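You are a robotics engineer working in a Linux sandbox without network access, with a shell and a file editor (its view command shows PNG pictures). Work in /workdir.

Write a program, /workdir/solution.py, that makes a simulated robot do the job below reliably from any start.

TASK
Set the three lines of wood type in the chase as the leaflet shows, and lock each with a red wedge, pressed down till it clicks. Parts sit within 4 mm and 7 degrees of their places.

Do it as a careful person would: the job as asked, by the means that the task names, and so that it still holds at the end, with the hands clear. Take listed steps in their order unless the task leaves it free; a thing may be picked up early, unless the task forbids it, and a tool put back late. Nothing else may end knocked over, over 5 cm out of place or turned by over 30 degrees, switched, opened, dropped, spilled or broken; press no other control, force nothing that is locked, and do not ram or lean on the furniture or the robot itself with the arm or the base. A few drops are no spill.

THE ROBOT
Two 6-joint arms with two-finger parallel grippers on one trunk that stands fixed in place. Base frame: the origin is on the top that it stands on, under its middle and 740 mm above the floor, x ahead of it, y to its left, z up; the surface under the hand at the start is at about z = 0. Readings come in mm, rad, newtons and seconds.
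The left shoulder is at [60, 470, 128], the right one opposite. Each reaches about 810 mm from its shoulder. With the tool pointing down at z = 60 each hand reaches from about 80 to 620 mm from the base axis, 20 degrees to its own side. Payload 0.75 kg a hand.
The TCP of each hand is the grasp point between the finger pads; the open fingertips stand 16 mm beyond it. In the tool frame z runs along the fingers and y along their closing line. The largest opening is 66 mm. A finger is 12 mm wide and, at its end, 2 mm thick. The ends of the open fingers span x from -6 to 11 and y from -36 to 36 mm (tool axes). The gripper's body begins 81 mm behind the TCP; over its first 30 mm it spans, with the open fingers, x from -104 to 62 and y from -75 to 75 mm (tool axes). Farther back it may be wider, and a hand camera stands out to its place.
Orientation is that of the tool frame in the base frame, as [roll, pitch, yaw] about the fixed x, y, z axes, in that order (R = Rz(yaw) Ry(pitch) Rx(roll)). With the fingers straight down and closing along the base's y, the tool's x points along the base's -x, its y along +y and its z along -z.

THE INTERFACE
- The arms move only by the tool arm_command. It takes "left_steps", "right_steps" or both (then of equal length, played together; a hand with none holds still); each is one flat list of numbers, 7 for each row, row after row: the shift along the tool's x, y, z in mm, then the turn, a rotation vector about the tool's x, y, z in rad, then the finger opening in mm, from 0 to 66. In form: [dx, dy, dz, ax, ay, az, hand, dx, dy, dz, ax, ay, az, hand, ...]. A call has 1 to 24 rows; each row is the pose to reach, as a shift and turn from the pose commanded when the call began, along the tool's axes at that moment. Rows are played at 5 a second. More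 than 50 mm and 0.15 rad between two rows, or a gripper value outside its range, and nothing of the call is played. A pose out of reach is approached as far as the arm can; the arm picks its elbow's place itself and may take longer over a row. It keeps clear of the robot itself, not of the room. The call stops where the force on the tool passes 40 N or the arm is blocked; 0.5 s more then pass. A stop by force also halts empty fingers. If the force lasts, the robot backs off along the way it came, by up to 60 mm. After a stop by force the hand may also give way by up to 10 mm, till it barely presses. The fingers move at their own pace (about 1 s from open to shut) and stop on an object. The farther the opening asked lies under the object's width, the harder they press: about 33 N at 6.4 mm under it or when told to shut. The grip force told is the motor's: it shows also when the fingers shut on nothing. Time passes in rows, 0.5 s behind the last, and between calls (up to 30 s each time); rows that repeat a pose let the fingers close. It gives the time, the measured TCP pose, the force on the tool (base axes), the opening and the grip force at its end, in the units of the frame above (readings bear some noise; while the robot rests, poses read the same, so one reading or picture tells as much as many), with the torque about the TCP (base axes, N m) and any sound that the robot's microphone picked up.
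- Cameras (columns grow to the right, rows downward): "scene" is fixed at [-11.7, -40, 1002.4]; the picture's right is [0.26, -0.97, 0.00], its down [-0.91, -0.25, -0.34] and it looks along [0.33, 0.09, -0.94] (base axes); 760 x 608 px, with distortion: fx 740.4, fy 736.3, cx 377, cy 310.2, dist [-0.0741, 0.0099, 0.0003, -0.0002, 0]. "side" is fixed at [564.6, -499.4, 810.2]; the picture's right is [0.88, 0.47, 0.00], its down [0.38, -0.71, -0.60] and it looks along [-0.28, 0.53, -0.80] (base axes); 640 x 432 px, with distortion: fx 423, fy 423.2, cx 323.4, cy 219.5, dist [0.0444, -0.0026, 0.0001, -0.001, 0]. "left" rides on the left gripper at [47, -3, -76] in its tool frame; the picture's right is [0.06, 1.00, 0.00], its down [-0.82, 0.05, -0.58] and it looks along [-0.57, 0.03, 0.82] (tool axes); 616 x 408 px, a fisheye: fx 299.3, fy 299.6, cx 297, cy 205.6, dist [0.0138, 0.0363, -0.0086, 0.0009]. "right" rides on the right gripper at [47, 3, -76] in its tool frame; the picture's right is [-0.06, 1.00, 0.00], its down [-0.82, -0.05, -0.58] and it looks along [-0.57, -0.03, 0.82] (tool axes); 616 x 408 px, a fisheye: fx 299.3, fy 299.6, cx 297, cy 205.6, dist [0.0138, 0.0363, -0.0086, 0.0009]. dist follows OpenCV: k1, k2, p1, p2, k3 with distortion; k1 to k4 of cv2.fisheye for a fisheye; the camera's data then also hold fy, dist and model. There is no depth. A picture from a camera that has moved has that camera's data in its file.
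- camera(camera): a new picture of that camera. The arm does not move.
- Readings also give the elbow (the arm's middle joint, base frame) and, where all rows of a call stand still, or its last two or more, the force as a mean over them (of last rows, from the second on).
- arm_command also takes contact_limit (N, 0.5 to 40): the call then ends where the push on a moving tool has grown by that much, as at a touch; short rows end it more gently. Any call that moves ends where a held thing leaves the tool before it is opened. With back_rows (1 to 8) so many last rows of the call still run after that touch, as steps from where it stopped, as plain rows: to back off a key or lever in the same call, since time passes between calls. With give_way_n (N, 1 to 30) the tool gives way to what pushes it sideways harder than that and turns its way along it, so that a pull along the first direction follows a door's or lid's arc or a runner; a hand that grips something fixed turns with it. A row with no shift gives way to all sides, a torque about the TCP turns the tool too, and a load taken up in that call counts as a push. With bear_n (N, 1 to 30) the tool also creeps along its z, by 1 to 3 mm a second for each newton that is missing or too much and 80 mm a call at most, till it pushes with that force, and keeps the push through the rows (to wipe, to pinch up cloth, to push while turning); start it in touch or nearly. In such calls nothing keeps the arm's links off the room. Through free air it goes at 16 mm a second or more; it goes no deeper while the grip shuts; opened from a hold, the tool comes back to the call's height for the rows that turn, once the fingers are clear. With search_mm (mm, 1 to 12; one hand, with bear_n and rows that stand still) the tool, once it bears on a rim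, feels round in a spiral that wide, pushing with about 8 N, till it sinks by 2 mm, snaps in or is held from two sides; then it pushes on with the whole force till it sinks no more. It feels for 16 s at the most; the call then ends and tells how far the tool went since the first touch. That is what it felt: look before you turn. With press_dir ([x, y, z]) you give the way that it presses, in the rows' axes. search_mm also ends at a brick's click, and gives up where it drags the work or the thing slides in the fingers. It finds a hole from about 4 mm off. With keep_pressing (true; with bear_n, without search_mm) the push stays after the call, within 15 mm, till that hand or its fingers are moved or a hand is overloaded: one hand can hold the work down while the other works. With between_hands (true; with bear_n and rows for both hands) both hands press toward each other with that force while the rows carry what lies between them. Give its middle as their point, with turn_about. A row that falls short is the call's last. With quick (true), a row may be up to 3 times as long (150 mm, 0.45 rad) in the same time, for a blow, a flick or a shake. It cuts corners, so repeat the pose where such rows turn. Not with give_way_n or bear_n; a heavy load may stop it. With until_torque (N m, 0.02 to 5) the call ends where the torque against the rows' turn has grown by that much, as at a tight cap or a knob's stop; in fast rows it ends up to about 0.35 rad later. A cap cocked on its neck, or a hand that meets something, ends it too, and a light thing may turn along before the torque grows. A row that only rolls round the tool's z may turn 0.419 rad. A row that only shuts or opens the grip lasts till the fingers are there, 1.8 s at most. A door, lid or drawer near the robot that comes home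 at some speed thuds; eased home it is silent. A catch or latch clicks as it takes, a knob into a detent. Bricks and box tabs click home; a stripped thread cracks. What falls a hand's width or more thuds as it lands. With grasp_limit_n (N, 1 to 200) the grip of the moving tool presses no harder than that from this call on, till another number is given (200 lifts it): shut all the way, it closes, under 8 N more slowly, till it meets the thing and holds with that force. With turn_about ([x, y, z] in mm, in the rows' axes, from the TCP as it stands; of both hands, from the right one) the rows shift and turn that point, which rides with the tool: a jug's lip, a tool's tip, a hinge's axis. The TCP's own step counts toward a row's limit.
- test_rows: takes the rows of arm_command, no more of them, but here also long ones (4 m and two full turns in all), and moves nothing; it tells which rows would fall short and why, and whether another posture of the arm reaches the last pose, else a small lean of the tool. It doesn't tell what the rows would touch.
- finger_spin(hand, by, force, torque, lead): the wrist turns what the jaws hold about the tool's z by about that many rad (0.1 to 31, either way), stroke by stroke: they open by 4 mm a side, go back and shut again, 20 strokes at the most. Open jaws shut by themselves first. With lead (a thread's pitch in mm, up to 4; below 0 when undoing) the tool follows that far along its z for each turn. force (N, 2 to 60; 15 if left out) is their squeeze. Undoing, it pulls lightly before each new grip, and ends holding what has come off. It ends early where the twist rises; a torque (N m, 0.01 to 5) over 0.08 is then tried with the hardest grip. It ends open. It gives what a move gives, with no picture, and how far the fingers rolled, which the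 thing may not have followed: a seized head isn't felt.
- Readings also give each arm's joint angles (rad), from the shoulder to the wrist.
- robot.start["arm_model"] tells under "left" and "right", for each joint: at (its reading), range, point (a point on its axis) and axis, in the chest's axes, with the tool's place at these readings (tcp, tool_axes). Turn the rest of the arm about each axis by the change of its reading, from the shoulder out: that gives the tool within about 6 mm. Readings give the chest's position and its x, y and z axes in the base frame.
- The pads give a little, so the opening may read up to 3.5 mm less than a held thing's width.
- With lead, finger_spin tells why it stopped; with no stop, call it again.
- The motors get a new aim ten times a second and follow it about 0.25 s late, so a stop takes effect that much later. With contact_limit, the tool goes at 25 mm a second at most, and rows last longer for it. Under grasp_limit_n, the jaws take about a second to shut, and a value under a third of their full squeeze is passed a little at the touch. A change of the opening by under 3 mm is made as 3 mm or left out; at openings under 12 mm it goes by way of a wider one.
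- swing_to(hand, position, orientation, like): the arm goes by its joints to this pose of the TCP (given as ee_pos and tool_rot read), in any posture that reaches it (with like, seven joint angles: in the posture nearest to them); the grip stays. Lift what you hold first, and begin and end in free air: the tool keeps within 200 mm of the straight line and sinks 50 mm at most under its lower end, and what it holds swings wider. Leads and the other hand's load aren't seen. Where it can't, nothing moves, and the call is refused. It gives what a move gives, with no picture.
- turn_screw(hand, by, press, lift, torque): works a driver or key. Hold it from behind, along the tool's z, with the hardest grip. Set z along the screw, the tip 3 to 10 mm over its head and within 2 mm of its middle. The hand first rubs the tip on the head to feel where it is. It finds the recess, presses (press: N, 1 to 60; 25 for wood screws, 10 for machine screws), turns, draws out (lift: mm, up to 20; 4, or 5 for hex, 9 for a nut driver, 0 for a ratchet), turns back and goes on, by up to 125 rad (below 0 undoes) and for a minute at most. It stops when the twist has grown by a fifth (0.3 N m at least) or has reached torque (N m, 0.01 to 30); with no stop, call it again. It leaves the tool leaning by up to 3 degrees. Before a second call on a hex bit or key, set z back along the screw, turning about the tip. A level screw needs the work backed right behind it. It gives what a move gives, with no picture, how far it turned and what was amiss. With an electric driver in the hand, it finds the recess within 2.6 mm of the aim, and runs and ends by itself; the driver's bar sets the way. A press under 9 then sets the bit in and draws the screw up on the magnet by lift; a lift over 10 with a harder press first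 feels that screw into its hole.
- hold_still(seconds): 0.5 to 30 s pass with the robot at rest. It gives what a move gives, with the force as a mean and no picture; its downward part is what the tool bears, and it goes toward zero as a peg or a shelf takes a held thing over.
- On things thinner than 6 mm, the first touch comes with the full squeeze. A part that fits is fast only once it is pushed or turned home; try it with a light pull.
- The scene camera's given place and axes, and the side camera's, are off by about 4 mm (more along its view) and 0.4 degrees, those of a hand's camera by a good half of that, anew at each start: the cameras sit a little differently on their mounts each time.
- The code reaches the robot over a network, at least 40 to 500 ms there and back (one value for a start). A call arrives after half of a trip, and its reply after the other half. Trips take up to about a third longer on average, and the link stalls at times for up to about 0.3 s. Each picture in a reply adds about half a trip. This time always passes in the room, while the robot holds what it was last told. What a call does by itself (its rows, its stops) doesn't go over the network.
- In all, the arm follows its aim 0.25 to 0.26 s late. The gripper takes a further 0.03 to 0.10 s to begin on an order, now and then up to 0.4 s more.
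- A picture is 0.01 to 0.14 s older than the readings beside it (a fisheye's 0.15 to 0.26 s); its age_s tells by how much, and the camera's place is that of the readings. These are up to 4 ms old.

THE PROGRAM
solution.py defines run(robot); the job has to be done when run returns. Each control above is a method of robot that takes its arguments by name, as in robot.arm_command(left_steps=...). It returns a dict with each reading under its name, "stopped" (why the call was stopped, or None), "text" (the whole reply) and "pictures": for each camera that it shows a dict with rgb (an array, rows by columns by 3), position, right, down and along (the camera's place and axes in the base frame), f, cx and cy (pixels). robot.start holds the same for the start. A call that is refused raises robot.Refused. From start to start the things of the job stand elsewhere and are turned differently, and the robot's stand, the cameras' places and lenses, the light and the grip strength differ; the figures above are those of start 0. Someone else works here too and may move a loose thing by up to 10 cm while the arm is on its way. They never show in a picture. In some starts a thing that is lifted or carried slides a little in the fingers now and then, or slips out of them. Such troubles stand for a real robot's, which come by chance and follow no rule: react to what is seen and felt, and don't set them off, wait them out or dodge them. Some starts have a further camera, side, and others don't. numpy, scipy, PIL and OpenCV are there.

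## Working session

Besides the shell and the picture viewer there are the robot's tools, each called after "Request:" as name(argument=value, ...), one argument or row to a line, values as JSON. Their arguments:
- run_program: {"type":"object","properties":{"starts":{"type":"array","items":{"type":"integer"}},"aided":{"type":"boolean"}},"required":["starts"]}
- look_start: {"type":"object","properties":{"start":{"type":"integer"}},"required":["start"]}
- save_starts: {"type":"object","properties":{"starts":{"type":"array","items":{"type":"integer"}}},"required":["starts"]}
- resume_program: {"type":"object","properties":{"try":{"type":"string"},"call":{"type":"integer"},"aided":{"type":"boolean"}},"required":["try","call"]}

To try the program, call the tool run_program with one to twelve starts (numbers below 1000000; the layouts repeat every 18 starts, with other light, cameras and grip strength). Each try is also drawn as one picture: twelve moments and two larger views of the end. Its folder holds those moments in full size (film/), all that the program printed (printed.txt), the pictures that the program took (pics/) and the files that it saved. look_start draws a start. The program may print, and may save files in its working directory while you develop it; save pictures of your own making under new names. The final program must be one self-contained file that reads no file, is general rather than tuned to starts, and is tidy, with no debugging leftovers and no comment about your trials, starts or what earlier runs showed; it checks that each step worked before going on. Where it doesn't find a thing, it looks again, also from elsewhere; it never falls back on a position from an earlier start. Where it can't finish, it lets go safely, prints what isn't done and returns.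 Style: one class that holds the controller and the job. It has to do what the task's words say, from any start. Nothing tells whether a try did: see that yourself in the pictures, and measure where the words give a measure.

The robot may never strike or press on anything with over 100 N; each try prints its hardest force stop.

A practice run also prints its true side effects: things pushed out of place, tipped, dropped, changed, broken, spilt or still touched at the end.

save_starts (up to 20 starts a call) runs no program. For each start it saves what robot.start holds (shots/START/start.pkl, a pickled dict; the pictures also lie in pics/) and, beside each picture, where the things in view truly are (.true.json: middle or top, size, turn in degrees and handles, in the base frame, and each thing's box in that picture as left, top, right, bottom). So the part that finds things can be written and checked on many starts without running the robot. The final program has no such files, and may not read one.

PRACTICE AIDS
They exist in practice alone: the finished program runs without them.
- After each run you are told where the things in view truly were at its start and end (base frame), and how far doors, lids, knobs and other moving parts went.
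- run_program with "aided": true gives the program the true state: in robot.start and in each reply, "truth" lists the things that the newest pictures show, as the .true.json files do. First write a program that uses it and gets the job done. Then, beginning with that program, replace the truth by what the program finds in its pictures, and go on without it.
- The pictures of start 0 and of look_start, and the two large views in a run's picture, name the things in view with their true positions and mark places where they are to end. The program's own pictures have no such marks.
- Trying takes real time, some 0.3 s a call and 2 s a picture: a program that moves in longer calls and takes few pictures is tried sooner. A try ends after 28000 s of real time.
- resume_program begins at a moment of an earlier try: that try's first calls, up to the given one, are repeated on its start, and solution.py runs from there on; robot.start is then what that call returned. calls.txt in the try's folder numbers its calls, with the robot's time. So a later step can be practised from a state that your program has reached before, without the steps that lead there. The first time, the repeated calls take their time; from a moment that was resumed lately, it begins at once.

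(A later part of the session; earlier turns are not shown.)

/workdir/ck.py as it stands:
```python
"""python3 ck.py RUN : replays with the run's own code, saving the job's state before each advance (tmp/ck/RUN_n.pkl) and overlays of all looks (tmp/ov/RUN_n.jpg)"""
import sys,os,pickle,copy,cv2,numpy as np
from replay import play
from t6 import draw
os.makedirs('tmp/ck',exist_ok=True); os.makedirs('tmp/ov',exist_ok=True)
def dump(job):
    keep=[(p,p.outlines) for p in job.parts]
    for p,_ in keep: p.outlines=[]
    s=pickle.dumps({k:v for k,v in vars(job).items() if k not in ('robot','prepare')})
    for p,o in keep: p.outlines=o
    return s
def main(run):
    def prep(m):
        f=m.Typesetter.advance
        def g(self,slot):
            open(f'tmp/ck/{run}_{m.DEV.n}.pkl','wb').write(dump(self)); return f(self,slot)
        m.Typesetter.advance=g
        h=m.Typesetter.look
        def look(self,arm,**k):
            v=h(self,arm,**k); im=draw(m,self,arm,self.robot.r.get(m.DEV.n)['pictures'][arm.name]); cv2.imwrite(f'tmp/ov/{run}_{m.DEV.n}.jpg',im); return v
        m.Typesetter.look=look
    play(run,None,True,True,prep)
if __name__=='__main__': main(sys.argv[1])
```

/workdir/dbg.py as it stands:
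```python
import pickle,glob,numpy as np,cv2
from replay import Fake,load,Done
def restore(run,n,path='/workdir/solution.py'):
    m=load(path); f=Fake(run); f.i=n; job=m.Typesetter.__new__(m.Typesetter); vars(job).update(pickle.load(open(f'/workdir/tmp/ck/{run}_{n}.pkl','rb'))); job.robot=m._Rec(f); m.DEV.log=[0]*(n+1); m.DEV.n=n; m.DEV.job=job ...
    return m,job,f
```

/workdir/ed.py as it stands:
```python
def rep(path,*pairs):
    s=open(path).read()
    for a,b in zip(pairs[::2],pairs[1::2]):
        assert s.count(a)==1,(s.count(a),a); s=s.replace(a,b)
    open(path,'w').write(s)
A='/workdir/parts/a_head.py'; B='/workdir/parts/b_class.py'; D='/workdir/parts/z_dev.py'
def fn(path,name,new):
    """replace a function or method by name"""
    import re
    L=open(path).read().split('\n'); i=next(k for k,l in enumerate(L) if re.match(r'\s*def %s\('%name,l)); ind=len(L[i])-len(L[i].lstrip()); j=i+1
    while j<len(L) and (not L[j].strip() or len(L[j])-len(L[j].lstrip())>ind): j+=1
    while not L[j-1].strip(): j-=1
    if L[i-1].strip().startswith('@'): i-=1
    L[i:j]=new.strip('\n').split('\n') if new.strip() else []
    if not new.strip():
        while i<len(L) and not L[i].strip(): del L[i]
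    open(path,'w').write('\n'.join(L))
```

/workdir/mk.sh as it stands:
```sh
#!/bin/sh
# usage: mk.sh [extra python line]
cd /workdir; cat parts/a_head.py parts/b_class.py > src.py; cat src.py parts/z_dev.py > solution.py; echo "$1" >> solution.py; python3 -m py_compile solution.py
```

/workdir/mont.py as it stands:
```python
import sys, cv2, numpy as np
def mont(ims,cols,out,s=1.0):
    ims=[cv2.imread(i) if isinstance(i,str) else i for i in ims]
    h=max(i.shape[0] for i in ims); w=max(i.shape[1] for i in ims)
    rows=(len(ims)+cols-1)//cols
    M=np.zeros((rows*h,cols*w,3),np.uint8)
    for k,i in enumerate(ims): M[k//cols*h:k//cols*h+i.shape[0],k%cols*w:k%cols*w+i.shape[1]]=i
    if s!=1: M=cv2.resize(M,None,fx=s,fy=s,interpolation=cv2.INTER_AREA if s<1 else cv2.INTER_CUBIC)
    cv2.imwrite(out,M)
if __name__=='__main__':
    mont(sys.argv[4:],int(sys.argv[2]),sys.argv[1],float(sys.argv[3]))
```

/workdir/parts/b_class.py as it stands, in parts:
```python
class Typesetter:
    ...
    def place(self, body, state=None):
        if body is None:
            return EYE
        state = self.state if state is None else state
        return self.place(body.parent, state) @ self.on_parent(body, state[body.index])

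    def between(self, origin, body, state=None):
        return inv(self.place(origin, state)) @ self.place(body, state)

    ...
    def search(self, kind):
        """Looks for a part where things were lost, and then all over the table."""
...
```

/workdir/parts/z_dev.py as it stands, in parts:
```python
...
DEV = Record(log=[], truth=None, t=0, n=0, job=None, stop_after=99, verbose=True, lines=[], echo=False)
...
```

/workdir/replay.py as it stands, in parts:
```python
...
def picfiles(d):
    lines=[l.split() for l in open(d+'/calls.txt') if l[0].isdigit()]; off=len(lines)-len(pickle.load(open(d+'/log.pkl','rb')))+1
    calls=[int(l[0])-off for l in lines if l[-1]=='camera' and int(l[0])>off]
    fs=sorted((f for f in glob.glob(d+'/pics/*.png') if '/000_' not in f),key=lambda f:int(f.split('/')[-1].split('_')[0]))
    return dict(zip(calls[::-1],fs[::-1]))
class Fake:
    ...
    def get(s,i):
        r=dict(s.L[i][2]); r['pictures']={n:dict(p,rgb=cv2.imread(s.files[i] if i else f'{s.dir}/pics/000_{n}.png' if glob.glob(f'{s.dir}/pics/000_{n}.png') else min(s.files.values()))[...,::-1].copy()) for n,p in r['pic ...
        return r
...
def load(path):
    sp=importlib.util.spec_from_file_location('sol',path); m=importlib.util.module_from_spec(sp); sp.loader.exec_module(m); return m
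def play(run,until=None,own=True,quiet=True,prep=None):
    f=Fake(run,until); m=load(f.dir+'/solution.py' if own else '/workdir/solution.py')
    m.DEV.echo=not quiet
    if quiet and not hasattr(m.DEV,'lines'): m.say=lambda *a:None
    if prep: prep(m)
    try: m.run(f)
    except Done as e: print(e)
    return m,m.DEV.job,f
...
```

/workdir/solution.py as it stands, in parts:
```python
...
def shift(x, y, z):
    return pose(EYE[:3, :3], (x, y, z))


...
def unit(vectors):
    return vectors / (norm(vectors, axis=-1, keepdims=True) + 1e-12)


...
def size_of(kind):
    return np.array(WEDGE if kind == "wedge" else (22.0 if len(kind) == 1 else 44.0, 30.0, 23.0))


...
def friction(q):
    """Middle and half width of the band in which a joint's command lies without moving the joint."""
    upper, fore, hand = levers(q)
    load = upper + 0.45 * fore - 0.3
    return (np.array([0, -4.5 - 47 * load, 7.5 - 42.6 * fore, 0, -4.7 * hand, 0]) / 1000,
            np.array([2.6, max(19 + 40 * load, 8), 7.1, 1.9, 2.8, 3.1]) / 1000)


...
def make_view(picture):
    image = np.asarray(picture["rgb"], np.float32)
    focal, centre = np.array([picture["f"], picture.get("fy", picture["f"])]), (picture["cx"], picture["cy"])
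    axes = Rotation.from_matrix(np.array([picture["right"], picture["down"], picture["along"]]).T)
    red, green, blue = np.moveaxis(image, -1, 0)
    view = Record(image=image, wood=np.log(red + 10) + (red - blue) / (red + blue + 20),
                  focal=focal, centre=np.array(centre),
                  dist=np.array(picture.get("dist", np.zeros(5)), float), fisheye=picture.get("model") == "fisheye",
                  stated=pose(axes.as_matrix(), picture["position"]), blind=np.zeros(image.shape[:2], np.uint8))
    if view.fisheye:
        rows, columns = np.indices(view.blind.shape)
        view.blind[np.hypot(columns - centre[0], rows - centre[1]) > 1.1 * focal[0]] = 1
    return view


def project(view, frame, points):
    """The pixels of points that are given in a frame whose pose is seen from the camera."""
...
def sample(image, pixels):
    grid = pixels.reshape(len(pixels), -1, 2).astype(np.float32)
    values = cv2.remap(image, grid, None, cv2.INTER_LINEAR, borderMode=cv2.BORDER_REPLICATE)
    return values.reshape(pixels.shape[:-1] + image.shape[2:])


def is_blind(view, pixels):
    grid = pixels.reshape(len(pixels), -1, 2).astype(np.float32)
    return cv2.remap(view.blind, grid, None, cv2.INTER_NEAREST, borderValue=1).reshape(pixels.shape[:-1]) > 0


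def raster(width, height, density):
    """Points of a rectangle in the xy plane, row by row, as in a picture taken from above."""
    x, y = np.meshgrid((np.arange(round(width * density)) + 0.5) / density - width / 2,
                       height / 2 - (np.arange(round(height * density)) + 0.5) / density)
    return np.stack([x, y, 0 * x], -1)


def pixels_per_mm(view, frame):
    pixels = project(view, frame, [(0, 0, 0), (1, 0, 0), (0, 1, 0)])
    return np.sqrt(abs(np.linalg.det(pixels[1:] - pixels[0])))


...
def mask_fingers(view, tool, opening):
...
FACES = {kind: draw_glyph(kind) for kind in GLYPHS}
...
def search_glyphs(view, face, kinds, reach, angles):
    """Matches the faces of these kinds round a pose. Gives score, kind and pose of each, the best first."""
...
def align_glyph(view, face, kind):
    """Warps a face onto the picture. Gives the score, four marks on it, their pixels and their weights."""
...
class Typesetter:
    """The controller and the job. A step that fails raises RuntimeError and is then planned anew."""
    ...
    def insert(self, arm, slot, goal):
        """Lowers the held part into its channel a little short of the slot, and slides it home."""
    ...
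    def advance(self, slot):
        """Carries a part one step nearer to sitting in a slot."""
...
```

View /workdir/runs/014_start118/film.png

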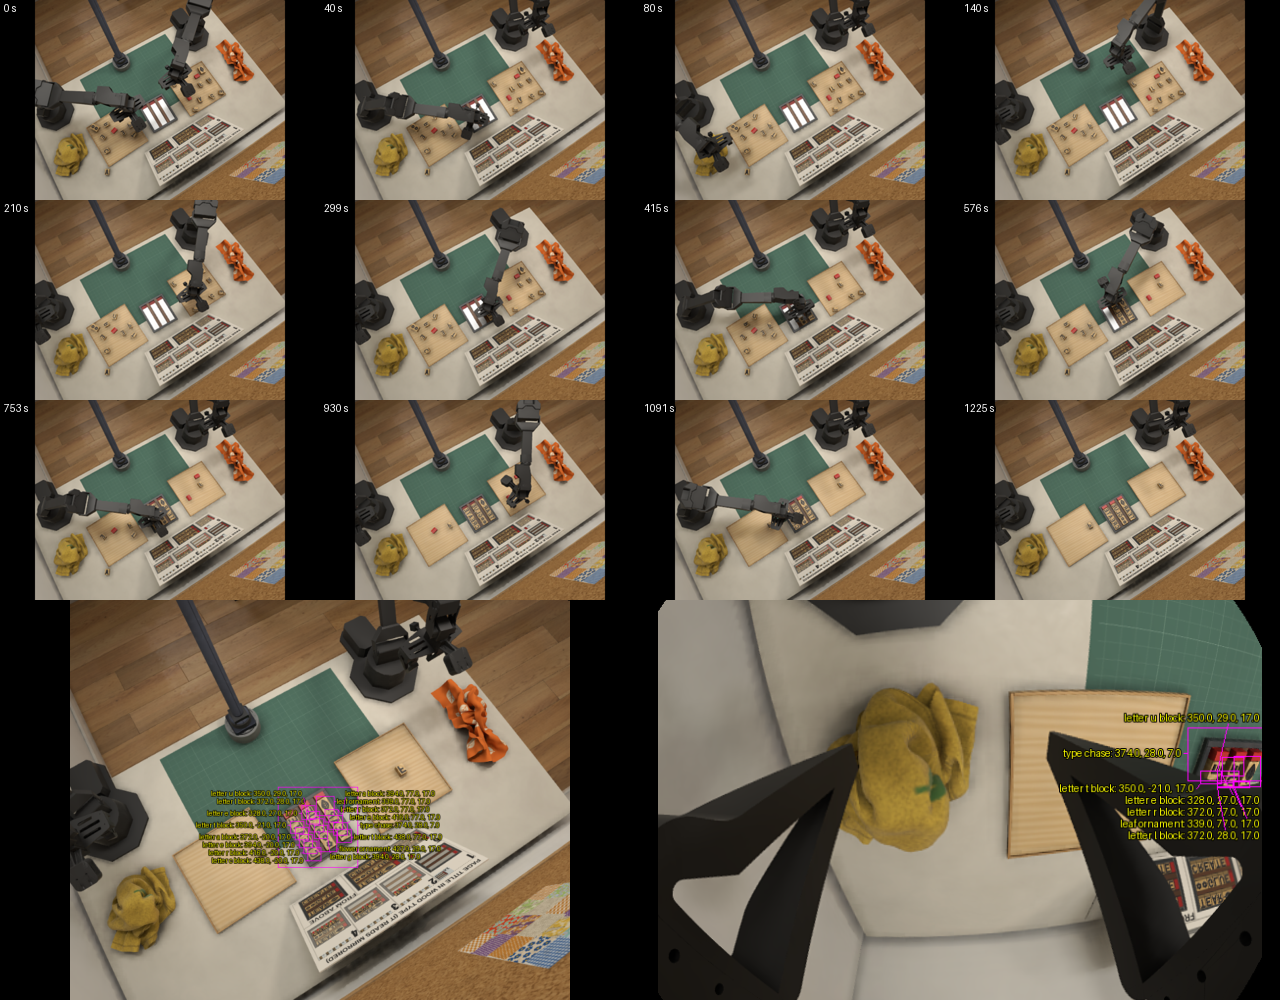

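```bash
cd /workdir
python3 - <<'E'
import cv2
from replay import picfiles
from mont import mont
ims=[]
for run,ids in (('114',(97,98,166,171,181,182,193,360)),('115',(139,)),('116',(205,)),('118',(198,289)),('119',(182,228,345,357))):
    F=picfiles('/workdir/runs/014_start'+run)
    for i in ids:
        im=cv2.imread(F[i])[20:290,130:470].copy(); im=cv2.resize(im,None,fx=1.3,fy=1.3); cv2.putText(im,f'{run}:{i}',(5,20),0,.7,(0,255,255),2); ims.append(im)
mont(ims,4,'tmp/a.png')
E
```

```text
(no output)
```

View /workdir/tmp/a.png

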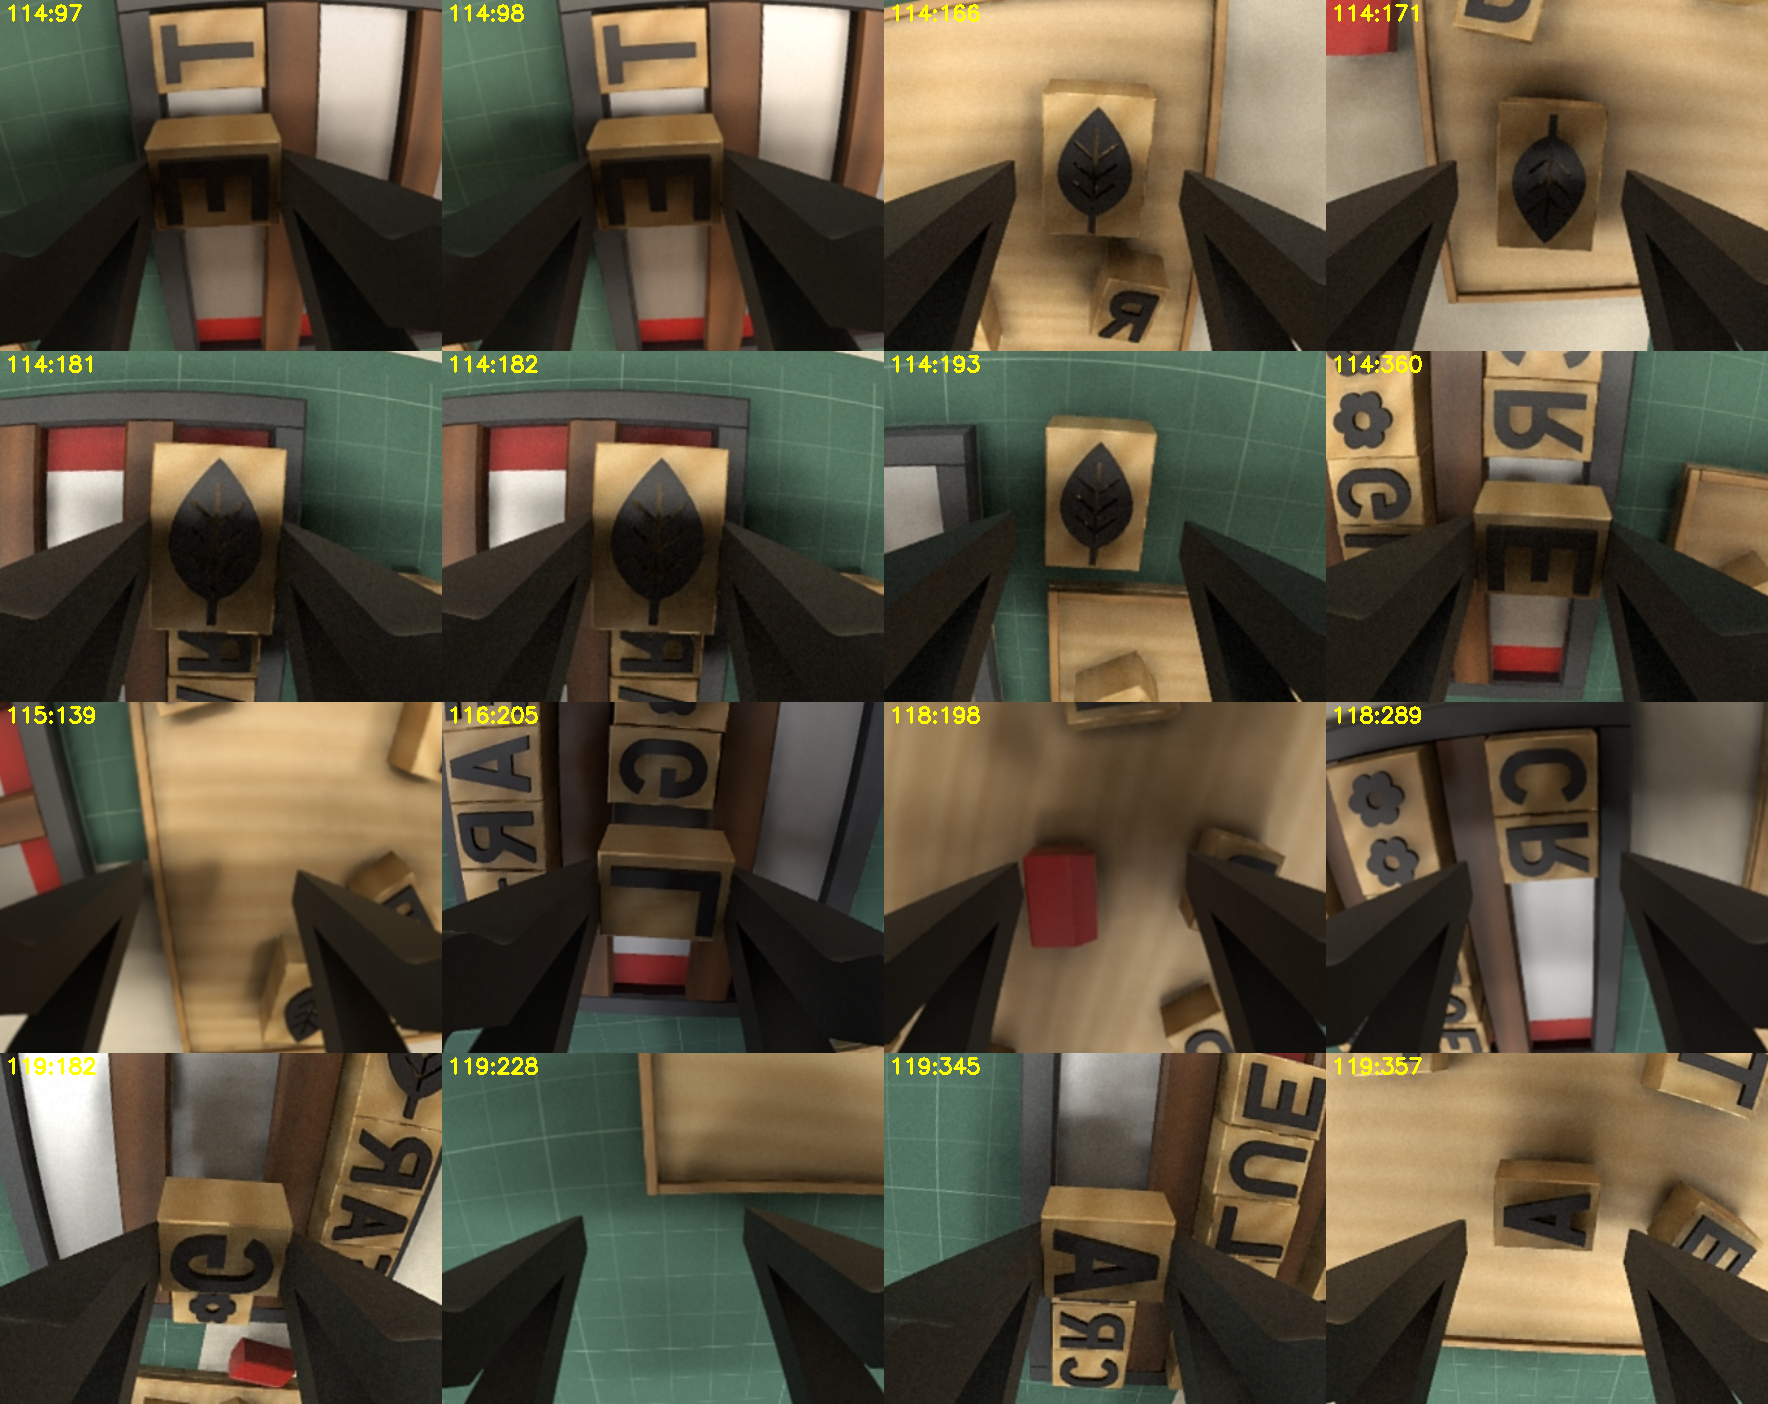

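```bash
cd /workdir && python3 - <<'E'
from ed import *
rep('/workdir/ck.py','''        def look(self,arm,**k):
            v=h(self,arm,**k); im''','''        def look(self,arm,*a,**k):
            v=h(self,arm,*a,**k)
            LOOKS.append(dict(n=m.DEV.n,arm=arm.name,width=arm.width,tool=self.between(arm.camera,arm.tool),eye=self.place(arm.camera),chase=self.between(arm.camera,self.chase),chase_seen=self.chase.sighted,
                parts=[dict(kind=p.kind,F=self.between(arm.camera,p),sighted=p.sighted,expected=p.expected,held=p is arm.held,inchase=p.parent is self.chase,tracked=p.tracked) for p in self.parts]))
            im''','''    play(run,None,True,True,prep)
''','''    LOOKS=[]; play(run,None,True,True,prep); os.makedirs('tmp/looks',exist_ok=True); pickle.dump(LOOKS,open(f'tmp/looks/{run}.pkl','wb'))
''')
E
time (for s in 114 116 119; do python3 ck.py 014_start$s; done > tmp/k1.txt 2>&1 & for s in 115 118 120; do python3 ck.py 014_start$s; done > tmp/k2.txt 2>&1; wait); cat tmp/k1.txt tmp/k2.txt
```

```text
Still running in the background as job /tmp/bash_jobs.1000/b57425614e45 (pid 4865).
```

```bash
cd /workdir && python3 - <<'E'
import re,glob,numpy as np
for f in sorted(glob.glob('runs/01[24]*/dev.txt')):
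    out=[];allv=[]
    for l in open(f):
        m=re.search(r"^\[(\d+) .*'hand', array\(\[(.*)\]\)",l)
        if m:
            v=np.array([float(x) for x in m.group(2).split(',')]); allv.append(v)
            if abs(v[:3]).max()>2.2 or abs(v[3:]).max()>3.5: out.append((m.group(1),v.tolist()))
    print(f,np.std(allv,0).round(2),out)
E
```

```text
runs/012_start3/dev.txt [2.8  0.47 0.95 2.11 5.64 7.27] [('38', [-9.2, -1.6, 2.7, -7.4, 15.1, -25.3]), ('53', [0.0, 0.0, 0.0, -0.1, 4.6, -0.1]), ('93', [0.4, -0.0, -1.1, -0.1, -9.4, 0.0])]
runs/014_start114/dev.txt [0.51 0.06 0.51 0.16 1.79 0.17] [('185', [-0.9, -0.2, 1.8, -0.5, 3.7, 0.2]), ('481', [-1.7, -0.0, 0.9, -0.2, -4.0, 0.1]), ('538', [1.9, 0.0, -1.2, -0.0, -8.5, -0.0]), ('596', [1.8, 0.0, -1.2, -0.0, -7.1, 0.0])]
runs/014_start115/dev.txt [0.4  0.06 0.51 0.25 1.6  0.2 ] [('423', [2.0, -0.0, -1.1, 0.0, -7.9, 0.1])]
runs/014_start116/dev.txt [0.42 0.07 0.4  0.15 1.53 0.28] [('427', [1.9, -0.0, -1.2, -0.0, -8.9, 0.0])]
runs/014_start118/dev.txt [0.46 0.08 0.44 0.18 1.97 0.36] [('402', [2.3, -0.0, -1.5, -0.0, -11.0, -0.0])]
runs/014_start119/dev.txt [0.47 0.09 0.55 0.17 2.02 0.37] [('433', [1.6, 0.0, -1.2, -0.0, -7.7, -0.1]), ('487', [1.4, 0.0, -1.4, -0.1, -9.7, 0.0]), ('542', [1.8, 0.0, -1.2, -0.0, -7.3, 0.0])]
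runs/014_start120/dev.txt [0.49 0.06 0.45 0.2  1.59 0.3 ] [('449', [3.0, 0.0, -1.2, -0.1, -9.2, 0.4]), ('533', [-0.3, -0.0, -0.7, -0.0, 4.3, 0.1])]
```

```bash
cd /workdir && cat tmp/k1.txt tmp/k2.txt; cat > gl.py <<'E'
"""glyph statistics on logged looks"""
import sys,pickle,numpy as np,cv2,itertools
from replay import Fake,load
from numpy.linalg import norm,inv
def looks(run,m,want):
    f=Fake(run)
    for L in pickle.load(open(f'tmp/looks/{run}.pkl','rb')):
        ps=[p for p in L['parts'] if want(L,p)]
        if ps:
            v=m.make_view(f.get(L['n'])['pictures'][L['arm']]); m.mask_fingers(v,L['tool'],L['width'])
            for p in ps: yield L,v,p
RUNS=['014_start%d'%s for s in (114,115,116,118,119,120)]
if __name__=='__main__':
    m=load('/workdir/solution.py'); np.set_printoptions(precision=2,suppress=True)
    for run in RUNS:
        S=[]
        for L,v,p in looks(run,m,lambda L,p:p['kind']!='wedge' and (p['held'] or (norm(p['F'][:3,3])<135 and abs(p['F'][0,3])<12))):
            face=p['F']@m.shift(0,0,m.FACE); cos=-m.unit(face[:3,3])@face[:3,2]
            pts=np.array(list(itertools.product((-1,0,1),(-1,0,1),(0,))))*(m.size_of(p['kind'])/2-4)
            blind=m.is_blind(v,m.project(v,face,pts)).sum()
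            s,_,f=m.search_glyphs(v,face,(p['kind'],),6,(-.12,0,.12))[0]; a=m.align_glyph(v,f,p['kind'])
            S.append(a.score)
            if (not p['sighted'] or a.score<.85) and (p['held'] or not blind): print(run[-3:],L['n'],p['kind'],'held' if p['held'] else 'chase' if p['inchase'] else 'loose',p['sighted'],'cos %.2f blind %d search %.2f align %.2f'%(cos,blind,s,a.score))
        print(run,len(S),np.percentile(S,(10,50,90)))
E
python3 gl.py
```

```text
diverged at 493: arm_command vs camera
[487 939s] END done 19 cpu 218 troubles 1
[577 1418s] END done 19 cpu 288 troubles 4
diverged at 374: arm_command vs camera
[507 1225s] END done 19 cpu 248 troubles 2
[568 1182s] END done 19 cpu 257 troubles 3
114 97 E held False cos 0.88 blind 1 search 0.87 align 0.93
114 98 E held False cos 0.88 blind 1 search 0.87 align 0.93
114 101 E held False cos 0.88 blind 1 search 0.90 align 0.95
114 102 E held False cos 0.88 blind 1 search 0.90 align 0.95
114 120 T chase False cos 0.80 blind 0 search 0.69 align 0.88
114 156 R held False cos 0.87 blind 1 search 0.87 align 0.91
114 166 leaf loose True cos 0.91 blind 0 search 0.89 align 0.84
114 171 leaf loose True cos 0.96 blind 0 search 0.95 align 0.83
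114 181 leaf held False cos 0.99 blind 0 search 0.72 align 0.56
114 182 leaf held False cos 0.99 blind 0 search 0.72 align 0.59
114 185 leaf held True cos 0.98 blind 0 search 0.87 align 0.84
114 193 leaf loose True cos 0.92 blind 0 search 0.91 align 0.77
114 274 U held False cos 0.77 blind 1 search 0.81 align 0.92
114 293 U chase False cos 0.78 blind 0 search 0.53 align 0.76
114 309 C held False cos 0.88 blind 1 search 0.73 align 0.91
114 310 C held False cos 0.88 blind 1 search 0.73 align 0.90
114 359 E held False cos 0.86 blind 1 search 0.90 align 0.95
114 360 E held False cos 0.86 blind 1 search 0.90 align 0.94
114 363 E held False cos 0.86 blind 1 search 0.87 align 0.95
114 364 E held False cos 0.86 blind 1 search 0.87 align 0.94
114 381 R chase False cos 0.79 blind 0 search 0.29 align 0.68
114 397 A held False cos 0.87 blind 1 search 0.91 align 0.97
114 398 A held False cos 0.87 blind 1 search 0.91 align 0.97
114 420 E chase False cos 0.86 blind 0 search 0.76 align 0.88
114 453 T chase False cos 0.79 blind 0 search 0.36 align 0.85
014_start114 173 [0.   0.92 0.97]
115 128 A chase False cos 0.79 blind 0 search 0.50 align 0.00
115 139 leaf loose False cos 0.92 blind 0 search 0.33 align 0.00
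115 148 leaf held True cos 0.87 blind 0 search 0.85 align 0.84
115 150 leaf held True cos 0.87 blind 0 search 0.85 align 0.84
115 223 U held False cos 0.86 blind 1 search 0.77 align 0.97
115 278 R held True cos 0.95 blind 0 search 0.71 align 0.84
115 280 R held True cos 0.95 blind 0 search 0.72 align 0.84
115 299 R chase False cos 0.80 blind 0 search 0.40 align 0.58
115 317 E chase False cos 0.81 blind 0 search 0.76 align 0.76
115 334 A chase False cos 0.81 blind 0 search 0.83 align 0.90
115 349 T chase False cos 0.79 blind 0 search 0.50 align 0.82
014_start115 125 [0.   0.95 0.98]
116 149 leaf held True cos 0.95 blind 0 search 0.73 align 0.83
116 151 R chase False cos 0.85 blind 0 search 0.68 align 0.74
116 151 leaf held True cos 0.95 blind 0 search 0.73 align 0.83
116 167 flower held True cos 0.79 blind 0 search 0.81 align 0.83
116 169 flower held True cos 0.79 blind 0 search 0.81 align 0.83
116 189 flower chase False cos 0.77 blind 0 search 0.74 align 0.67
116 204 L held False cos 0.87 blind 1 search 0.94 align 0.97
116 205 L held False cos 0.87 blind 1 search 0.94 align 0.97
116 208 L held False cos 0.87 blind 1 search 0.95 align 0.97
116 209 L held False cos 0.87 blind 1 search 0.95 align 0.97
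116 225 G chase False cos 0.80 blind 0 search 0.52 align 0.60
116 225 L held True cos 0.87 blind 0 search 0.76 align 0.80
116 244 L chase False cos 0.80 blind 0 search 0.65 align 0.87
116 259 E held True cos 0.87 blind 0 search 0.71 align 0.85
116 261 U chase False cos 0.80 blind 0 search 0.57 align 0.75
116 333 E chase False cos 0.80 blind 0 search 0.85 align 0.92
116 348 A chase False cos 0.79 blind 0 search 0.75 align 0.75
116 470 E chase False cos 0.87 blind 0 search 0.53 align 0.41
014_start116 135 [0.3  0.94 0.97]
118 99 T chase False cos 0.81 blind 0 search 0.66 align 0.78
118 116 E chase False cos 0.82 blind 0 search 0.56 align 0.55
118 133 A chase False cos 0.81 blind 0 search 0.51 align 0.00
118 149 R chase False cos 0.77 blind 0 search 0.66 align 0.71
118 149 leaf held False cos 0.89 blind 0 search 0.84 align 0.72
118 186 flower chase False cos 0.78 blind 0 search 0.80 align 0.76
118 198 L loose True cos 0.97 blind 0 search 0.82 align 0.83
118 208 G chase False cos 0.75 blind 0 search 0.55 align 0.58
118 296 C chase False cos 0.84 blind 0 search 0.52 align 0.00
118 452 E chase False cos 0.87 blind 0 search 0.40 align 0.00
118 454 E chase False cos 0.87 blind 0 search 0.39 align 0.00
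014_start118 155 [0.   0.94 0.97]
119 129 A chase False cos 0.88 blind 0 search 0.92 align 0.93
119 146 leaf held True cos 0.87 blind 0 search 0.89 align 0.78
119 148 R chase False cos 0.74 blind 0 search 0.85 align 0.93
119 181 G held False cos 0.75 blind 1 search 0.87 align 0.93
119 182 G held False cos 0.75 blind 1 search 0.87 align 0.93
119 185 G held False cos 0.75 blind 1 search 0.80 align 0.84
119 186 G held False cos 0.75 blind 1 search 0.80 align 0.83
119 199 G held False cos 0.86 blind 1 search 0.89 align 0.93
119 200 G held False cos 0.86 blind 1 search 0.89 align 0.93
119 217 flower chase False cos 0.78 blind 0 search 0.80 align 0.74
119 257 L chase False cos 0.80 blind 0 search 0.62 align 0.00
119 277 U chase False cos 0.79 blind 0 search 0.60 align 0.81
119 344 A held False cos 0.86 blind 1 search 0.92 align 0.96
119 345 A held False cos 0.86 blind 1 search 0.92 align 0.96
119 347 A held False cos 0.86 blind 1 search 0.86 align 0.82
119 348 A held False cos 0.86 blind 1 search 0.86 align 0.82
119 357 A loose True cos 0.91 blind 0 search 0.87 align 0.80
119 367 A held True cos 0.99 blind 1 search 0.82 align 0.79
119 369 A held False cos 0.99 blind 1 search 0.82 align 0.81
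119 402 T chase False cos 0.79 blind 0 search 0.54 align 0.88
119 500 E chase False cos 0.92 blind 0 search 0.52 align 0.44
014_start119 132 [0.64 0.95 0.98]
120 110 E chase False cos 0.81 blind 0 search 0.45 align 0.53
120 110 A held False cos 0.88 blind 1 search 0.76 align 0.89
120 142 leaf held True cos 0.86 blind 0 search 0.83 align 0.78
120 144 R chase False cos 0.75 blind 0 search 0.60 align 0.62
120 144 leaf held False cos 0.86 blind 0 search 0.82 align 0.69
120 184 flower chase False cos 0.77 blind 0 search 0.78 align 0.74
120 201 G chase False cos 0.78 blind 0 search 0.56 align 0.66
120 237 U chase False cos 0.79 blind 0 search 0.54 align 0.66
120 237 E held False cos 0.87 blind 1 search 0.73 align 0.89
120 252 C held False cos 0.88 blind 1 search 0.95 align 0.95
120 253 C held False cos 0.88 blind 1 search 0.95 align 0.95
120 346 A held False cos 0.88 blind 1 search 0.91 align 0.96
120 347 A held False cos 0.88 blind 1 search 0.92 align 0.96
120 350 A held False cos 0.88 blind 1 search 0.82 align 0.66
120 351 A held False cos 0.88 blind 1 search 0.82 align 0.68
120 367 A held False cos 0.87 blind 1 search 0.82 align 0.87
120 367 E chase False cos 0.80 blind 0 search 0.65 align 0.62
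120 386 A chase False cos 0.72 blind 0 search 0.76 align 0.77
120 505 E chase False cos 0.87 blind 0 search 0.29 align 0.00
014_start120 171 [0.   0.94 0.97]
```

```bash
cd /workdir && cat > gl2.py <<'E'
from gl import *
m=load('/workdir/solution.py'); np.set_printoptions(precision=2,suppress=True,linewidth=200)
W=((1,1),(1,2),(1,3),(1,5),(0,2)); rows=[]; rng=np.random.default_rng(0)
for run in RUNS+['013_start112'][:0]:
    for L,v,p in looks(run,m,lambda L,p:p['kind']!='wedge' and (p['held'] and rng.random()<.6 or (p['sighted'] and rng.random()<(.7 if norm(p['F'][:3,3])<135 else .1)))):
        face=p['F']@m.shift(0,0,m.FACE); r,g,b=np.moveaxis(v.image,-1,0); out=[]
        for a,c in W:
            v.wood=(a*np.log(r+10)+c*(r-b)/(r+b+20))*2/(a+c)*(1+.15*(c-1)*(a>0))
            s,_,f=m.search_glyphs(v,face,(p['kind'],),5,(0,))[0]; al=m.align_glyph(v,f,p['kind'])
            off=(al.pixels-m.project(v,p['F'],al.points)).mean(0)/m.pixels_per_mm(v,face)
            rival=0
            if p['kind'] in 'EFPRCGLT':
                k2={'E':'F','F':'E','P':'R','R':'P','C':'G','G':'C','L':'E','T':'E'}[p['kind']]; rival=m.align_glyph(v,m.search_glyphs(v,face,(k2,),5,(0,))[0][2],k2).score
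            out.append((s,al.score,rival,*off))
        rows.append((run,L['n'],p['kind'],p['held'],norm(p['F'][:3,3]),out))
pickle.dump(rows,open('tmp/gl2.pkl','wb'))
O=np.array([r[-1] for r in rows]); near=np.array([r[4]<140 for r in rows]); orn=np.array([len(r[2])>1 for r in rows])
for name,sel in (('near letters',near&~orn),('near orn',near&orn),('far',~near)):
    print(name,sel.sum())
    for i,w in enumerate(W):
        o=O[sel,i]; k=o[:,2]>0
        print(' ',w,'search',np.percentile(o[:,0],(0,5,50)),'align',np.percentile(o[:,1],(0,2,10,50)),'margin',np.percentile((o[:,1]-o[:,2])[k],(0,5,50)) if k.any() else '', 'off',np.median(o[:,3:],0),np.std(o[:,3:],0))
E
time python3 gl2.py
```

```text
near letters 573
  (1, 1) search [0.71 0.79 0.93] align [0.79 0.85 0.91 0.96] margin [0.03 0.11 0.17] off [0. 0.] [0.05 0.09]
  (1, 2) search [0.78 0.85 0.95] align [0.83 0.89 0.93 0.97] margin [0.05 0.12 0.17] off [0.   0.03] [0.06 0.09]
  (1, 3) search [0.82 0.88 0.96] align [0.84 0.91 0.94 0.96] margin [0.06 0.12 0.17] off [0.   0.05] [0.07 0.1 ]
  (1, 5) search [0.82 0.91 0.97] align [0.85 0.91 0.93 0.96] margin [0.07 0.12 0.17] off [0.   0.08] [0.1  0.12]
  (0, 2) search [0.76 0.85 0.94] align [0.61 0.74 0.81 0.89] margin [0.04 0.11 0.17] off [-0.    0.24] [0.34 0.3 ]
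near orn 65
  (1, 1) search [0.72 0.74 0.91] align [0.56 0.63 0.82 0.9 ] margin  off [-0. -0.] [0.04 0.06]
  (1, 2) search [0.78 0.8  0.93] align [0.76 0.78 0.84 0.92] margin  off [-0.    0.01] [0.04 0.06]
  (1, 3) search [0.82 0.84 0.94] align [0.79 0.82 0.86 0.92] margin  off [-0.    0.02] [0.06 0.06]
  (1, 5) search [0.86 0.89 0.96] align [0.8  0.83 0.86 0.93] margin  off [-0.01  0.04] [0.08 0.06]
  (0, 2) search [0.83 0.85 0.91] align [0.67 0.69 0.78 0.84] margin  off [-0.02  0.12] [0.26 0.18]
far 199
  (1, 1) search [0.68 0.82 0.93] align [0.   0.82 0.92 0.96] margin [0.09 0.12 0.19] off [ 0. -0.] [0.12 0.23]
  (1, 2) search [0.65 0.83 0.94] align [0.   0.83 0.92 0.96] margin [0.09 0.13 0.19] off [-0.01  0.05] [0.15 0.24]
  (1, 3) search [0.62 0.85 0.95] align [0.   0.81 0.91 0.95] margin [0.09 0.13 0.2 ] off [-0.02  0.09] [0.22 0.19]
  (1, 5) search [0.61 0.84 0.94] align [0.   0.76 0.85 0.92] margin [0.09 0.12 0.2 ] off [-0.04  0.18] [0.37 0.23]
  (0, 2) search [0.17 0.55 0.82] align [0.   0.   0.   0.75] margin [-0.56  0.04  0.15] off [-0.15  0.82] [1.13 0.95]
real	0m36.009s
user	1m9.568s
sys	0m1.293s
```

```bash
cd /workdir && python3 - <<'E'
from ed import *
rep(A,'wood=np.log(red + 10) + (red - blue) / (red + blue + 20),','wood=0.65 * np.log(red + 10) + 2 * (red - blue) / (red + blue + 20),')
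E
./mk.sh; cat > gl3.py <<'E'
from gl import *
from mont import mont
m=load('/workdir/solution.py'); ims=[]
for kind in ('leaf','flower'):
  for run in RUNS[:5]:
    acc=[]
    for L,v,p in looks(run,m,lambda L,p:p['kind']==kind and p['sighted'] and norm(p['F'][:3,3])<140):
        face=p['F']@m.shift(0,0,m.FACE); eye=inv(face)[:3,3]
        if m.unit(eye)[2]<.85: continue
        w=m.sample(v.wood,m.project(v,face,m.raster(44,30,8))); lo,hi=np.percentile(w,(10,90)); acc.append((w-lo)/(hi-lo))
    im=cv2.cvtColor(np.clip(np.mean(acc,0)*200+25,0,255).astype(np.uint8),cv2.COLOR_GRAY2BGR)
    cs=cv2.findContours(m.FACES[kind].astype(np.uint8),cv2.RETR_LIST,cv2.CHAIN_APPROX_NONE)[0]; cv2.drawContours(im,cs,-1,(0,0,255),1); cv2.putText(im,str(len(acc)),(3,15),0,.5,(255,0,0)); ims.append(im)
mont(ims,5,'tmp/a.png')
E
python3 gl3.py
```

```text
(no output)
```

View /workdir/tmp/a.png

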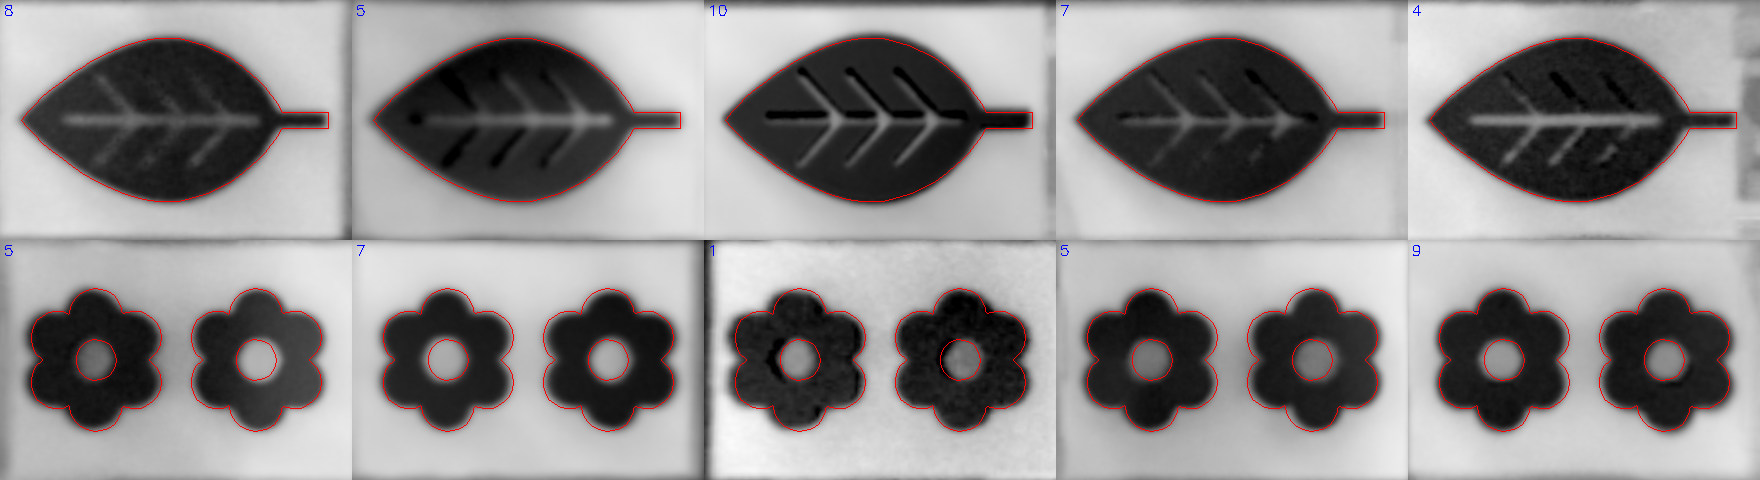

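```bash
cd /workdir && show(){ awk -v a=$2 -v b=$3 '{n=substr($1,2)+0} n>=a&&n<=b' runs/$1/dev.txt | cut -c1-190; }; show 014_start118 276 290; echo; show 014_start120 324 339; echo; show 014_start120 395 410; cat > show.sh <<'E'
#!/bin/sh
awk -v a=$2 -v b=$3 '{n=substr($1,2)+0} n>=a&&n<=b' /workdir/runs/$1*/dev.txt | cut -c1-${4:-190}
E
chmod +x show.sh
```

```text
[276 659s]   held w 28.8 [ 0.5  0.   1.3  0.   0.1 -0. ]
[278 670s]     travel r [411. -28.  65.] err [-0.4 -0.1 -0.6]
[279 670s]     look r chase fRTCET miss: dtool [-0.3  0.2  0.2 -0.2  0.1 -0.1] ('hand', array([ 0.3,  0.3, -0.2,  0.1, -1.5, -0.3]))
[280 673s]     move  err [-0.7 -0.6 -0.3] F [0.5 2.3 3.7] w 28.8
[281 673s]     look r chase RTCET miss: dtool [ 0.1 -0.1  0.1 -0.  -0.  -0. ] ('hand', array([ 0.2,  0.1,  0.2,  0.3, -0.7, -0.1]))
[282 676s]     move  err [-0.9 -0.5 -0.3] F [-10.2 -10.1  -1.3] w 28.8
[283 678s]     move T err [-0.4  0.5 -0. ] F [1.7 2.6 2.4] w 28.8
[284 680s]     move T err [ 3.8 -1.3  0.4] F [-13.4 -13.7   2.1] w 28.8
[285 681s]     move T err [ 4.1 -2.4  0.2] F [-16.9 -17.4   1.9] w 28.8
[288 686s]     move  err [-1.7 -1.6  5.9] F [-5.  -5.9 -3.4] w 37.7
[289 686s]     look r chase RTCET miss: dtool [-1.7  1.2  0.  -0.   0.2  0.6] 
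[289 686s]   placed R [-2.6  0.8 -0.  -0.1  0.3  0.3] True chase [379.4  22.2] 0.3
[289 686s]    XX advance the R did not come to sit in its place
[289 686s]   pick right R [419. -26.  16.] up 1.0 lean 0

[324 673s]     move  err [0.1 0.5 1.4] F [-0.5 -0.1  2.3] w 41.9
[325 675s]   held w 28.8 [ 0.8  0.  -1.1 -0.   0.1 -0. ]
[328 689s]     travel r [400.  27.  68.] err [ 1.6  1.8 -4.2]
[329 689s]     look r chase PAELEGAR miss: dtool [-0.3  0.3  0.   0.  -0.2  0.1] ('hand', array([ 0.1, -0. ,  0.5,  0. ,  0.2,  0.1]))
[330 692s]     move  err [ 0.7 -0.2 -4.8] F [2.8 4.  1.9] w 28.8
[331 692s]     look r chase AEEGAR miss: dtool [-0.3  0.  -0.4  0.1  0.1 -0. ] ('hand', array([ 0.1, -0. ,  0.2, -0. , -0. ,  0. ]))
[332 694s]     move  err [ 0.8  0.2 -0.7] F [-3.9 -6.2 -0.7] w 28.8
[333 695s]     move T err [-0.3  0.3  1.9] F [0.4 2.  3.8] w 28.8
[334 697s]     move T err [1.2 0.4 2.4] F [-11.8 -16.6   0.1] w 28.8
[337 701s]     move  err [-1.7  1.1  3.7] F [-1.  -1.2 -3.8] w 37.8
[338 701s]     look r chase RAEETGAR miss: dtool [-0.2 -0.1  0.1 -0.  -0.   0.1] 
[338 701s]   placed A [-2.6 -0.6  0.   0.1  0.2 -0.9] True chase [352.2  42.4] 85.0
[338 701s]    XX advance the A did not come to sit in its place
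[338 701s]   pick left A [402.  34.  17.] up 1.0 lean 0

[395 819s]     travel r [ 266. -130.   58.] err [0.7 0.1 0.9]
[396 819s]     look r  EEl miss: dtool [-0.5 -0.6  0.3  0.1  0.1 -0.1] 
[397 822s]     move  err [-0.7  0.1  1.7] F [0.4 1.  2.7] w 41.9
[398 824s]   held w 28.8 [ 1.   0.  -0.9 -0.  -0.1  0. ]
[399 829s]     travel r [397. -10.  67.] err [-0.   0.4 -0.9]
[400 829s]     look r chase ERAECw miss: dtool [ 0.4  0.3 -1.   0.   0.5  0.2] ('hand', array([-0.4,  0.1, -0.1,  0. ,  1. , -0.1]))
[401 831s]     move  err [ -2.7   1.2 -12.4] F [4.6 5.5 1.4] w 28.8
[402 831s]     look r chase ERAECTw miss: dtool [ 0.5 -0.3 -0.9  0.2  0.3 -0. ] ('hand', array([-0.2,  0. ,  0.1,  0.1,  0.7, -0.1]))
[403 833s]     move  err [-0.7 -0.3 -0.5] F [ 4.9  6.5 -2.3] w 28.8
[404 834s]     move T err [-0.3 -0.7 -0.9] F [ 0.  -2.1  0.6] w 28.8
[405 836s]     move T err [-2.  -0.6  1.9] F [ -9.2 -15.    0.3] w 28.8
[408 840s]     move  err [ 1.7 -0.5  2.6] F [-0.8 -1.3 -3.2] w 37.8
[409 840s]     look r chase ERAECTEw miss: dtool [-0.5  0.5  0.7  0.1 -0.1 -0.1] 
[409 840s]   placed E [-2.6 -0.1 -0.6 -0.2  0.1  0.1] True chase [352.4  42.3] 84.9
[409 840s]    XX advance the E did not come to sit in its place
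[409 840s]   pick right E [397. -10.  16.] up 1.0 lean 0
```

```bash
cd /workdir && python3 - <<'E'
import re,glob,numpy as np
E=[];T=[]
for f in sorted(glob.glob('runs/014*/dev.txt')):
    for l in open(f):
        m=re.search(r"^\[(\d+) .* (move|travel) (T )?.*err \[(.*?)\]",l)
        if m and not m.group(3):
            v=np.array([float(x) for x in m.group(4).split()]); (E if m.group(2)=='move' else T).append(v)
            if abs(v[2])>7 and m.group(2)=='move' or abs(v[2])>9: print(f[13:17],l[:100].strip())
for a in (E,T): a=np.array(a); print(len(a),a.mean(0),a.std(0),np.percentile(abs(a),(50,90,99),axis=0))
E
cat > tmp/jd.py <<'E'
import sys; sys.path.insert(0,'/workdir')
import numpy as np
from dbg import restore
from replay import Done
import glob
run,n0,n1=sys.argv[1],int(sys.argv[2]),int(sys.argv[3])
n=max(k for k in (int(f.split('_')[-1][:-4]) for f in glob.glob(f'tmp/ck/{run}_*.pkl')) if k<=n0)
m,job,f=restore(run,n,f'/workdir/runs/{run}/solution.py'); f.until=n1; m.DEV.echo=False
d=m.Typesetter.drive
def drive(self,arm,path,touching=False):
    q0=arm.links.q.copy(); d(self,arm,path,touching)
    if m.DEV.n>=n0:
        P=np.array(path); print(m.DEV.n,arm.name,'q',np.round(path[-1],2).tolist(),'err',(arm.links.q-path[-1])*1e3,'lead',arm.lead,'\n    q1 path',((P[:,1]-q0[1])*1e3)[-12:],'\n    q2 path',((P[:,2]-q0[2])*1e3)[-12:],'band',m.friction(path[-1])[1][1]*1e3)
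m.Typesetter.drive=drive
try: job.advance(next(s for s in job.slots if not s.done))
except (Done,RuntimeError) as e: print(e)
E
python3 tmp/jd.py 014_start120 397 405
```

```text
t116 [168 332s]     move  err [-2.8 -0.4 -7.2] F [-2.5 -5.   0.5] w 28.9
t118 [225 540s]     move  err [ -0.1  -2.1 -10.4] F [3.8 8.5 4. ] w 28.8
t118 [297 708s]     move  err [-0.4 -1.7 -7.4] F [3.3 3.6 2.1] w 28.8
t119 [7 19s]     travel r [368. -13. 107.] err [-1.   0.3 -9.6]
t119 [110 287s]     move  err [  1.4  -0.7 -11.2] F [-1.1 -1.1 -1. ] w 28.8
t120 [401 831s]     move  err [ -2.7   1.2 -12.4] F [4.6 5.5 1.4] w 28.8
603 [-0.11956882  0.05655058 -0.63399668] [0.81014411 0.85598239 1.58082051] [[0.5   0.5   0.9  ]
 [1.4   1.4   2.4  ]
 [1.998 2.398 6.292]]
660 [-0.03242424  0.01742424 -0.81560606] [0.84972912 0.95413742 1.94756618] [[0.5   0.6   1.   ]
 [1.4   1.61  3.7  ]
 [2.241 2.4   6.   ]]
397 right q [1.0, 0.49, 1.65, 0.09, 0.98, -0.04] err [ 0.7 -6.2  3.4 -1.2  0.2 -1.3] lead [ 0.  1.  1.  1. -1. -1.] 
    q1 path [11.4 23.1 31.  39.  47.3] 
    q2 path [ 4.6  8.9 14.8 20.5 25.9] band 17.281912702147196
399 right q [0.92, 1.06, 0.52, 0.09, 1.53, -0.6] err [ 0.1 -1.5  6.4  1.3 -5.8 -5.7] lead [-0.8 -0.   1.   1.  -1.  -1. ] 
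    q1 path [152.7 216.9 282.4 346.6 407.5 462.8 511.  550.7 580.9 579.4 579.  579.4] 
    q2 path [ -472.5  -581.5  -692.5  -801.5  -904.8  -998.7 -1080.5 -1147.8 -1199.2 -1175.2 -1153.3 -1133.1] band 23.08895707567581
401 right q [0.91, 1.05, 0.62, 0.1, 1.44, -0.61] err [-0.2 15.3 11.5 -0.8 -7.2 -0.5] lead [-0.8  1.   1.   1.  -1.  -1. ] 
    q1 path [-19.5 -16.8 -13.5] 
    q2 path [53.4 70.  85.4] band 22.97570715655697
403 right q [0.91, 1.04, 0.65, 0.11, 1.4, -0.62] err [-2.4  2.7 -3.8  3.1  5.6 -3.2] lead [-1. -1.  1.  1. -1. -1.] 
    q1 path [-12.4 -24.6] 
    q2 path [11.4 22.4] band 22.904177147464527
404 right q [0.91, 1.05, 0.67, 0.11, 1.37, -0.62] err [-1.7  2.4 -1.7  0.9  0.6 -1.4] lead [ 0.9  1.   1.  -1.  -1.   0.9] 
    q1 path [1.5 3.2 5. ] 
    q2 path [ 7.7 15.1 22.2] band 22.93318518905491
405 right q [0.92, 1.07, 0.62, 0.11, 1.4, -0.61] err [-2.6 -2.7 -2.1 -0.9 10.7  2.9] lead [ 1.  1. -1. -1.  1.  1.] 
    q1 path [ 6.5 13.1 19.9 26.8] 
    q2 path [-12.4 -25.  -37.9 -51.2] band 23.124565446168788
end
```

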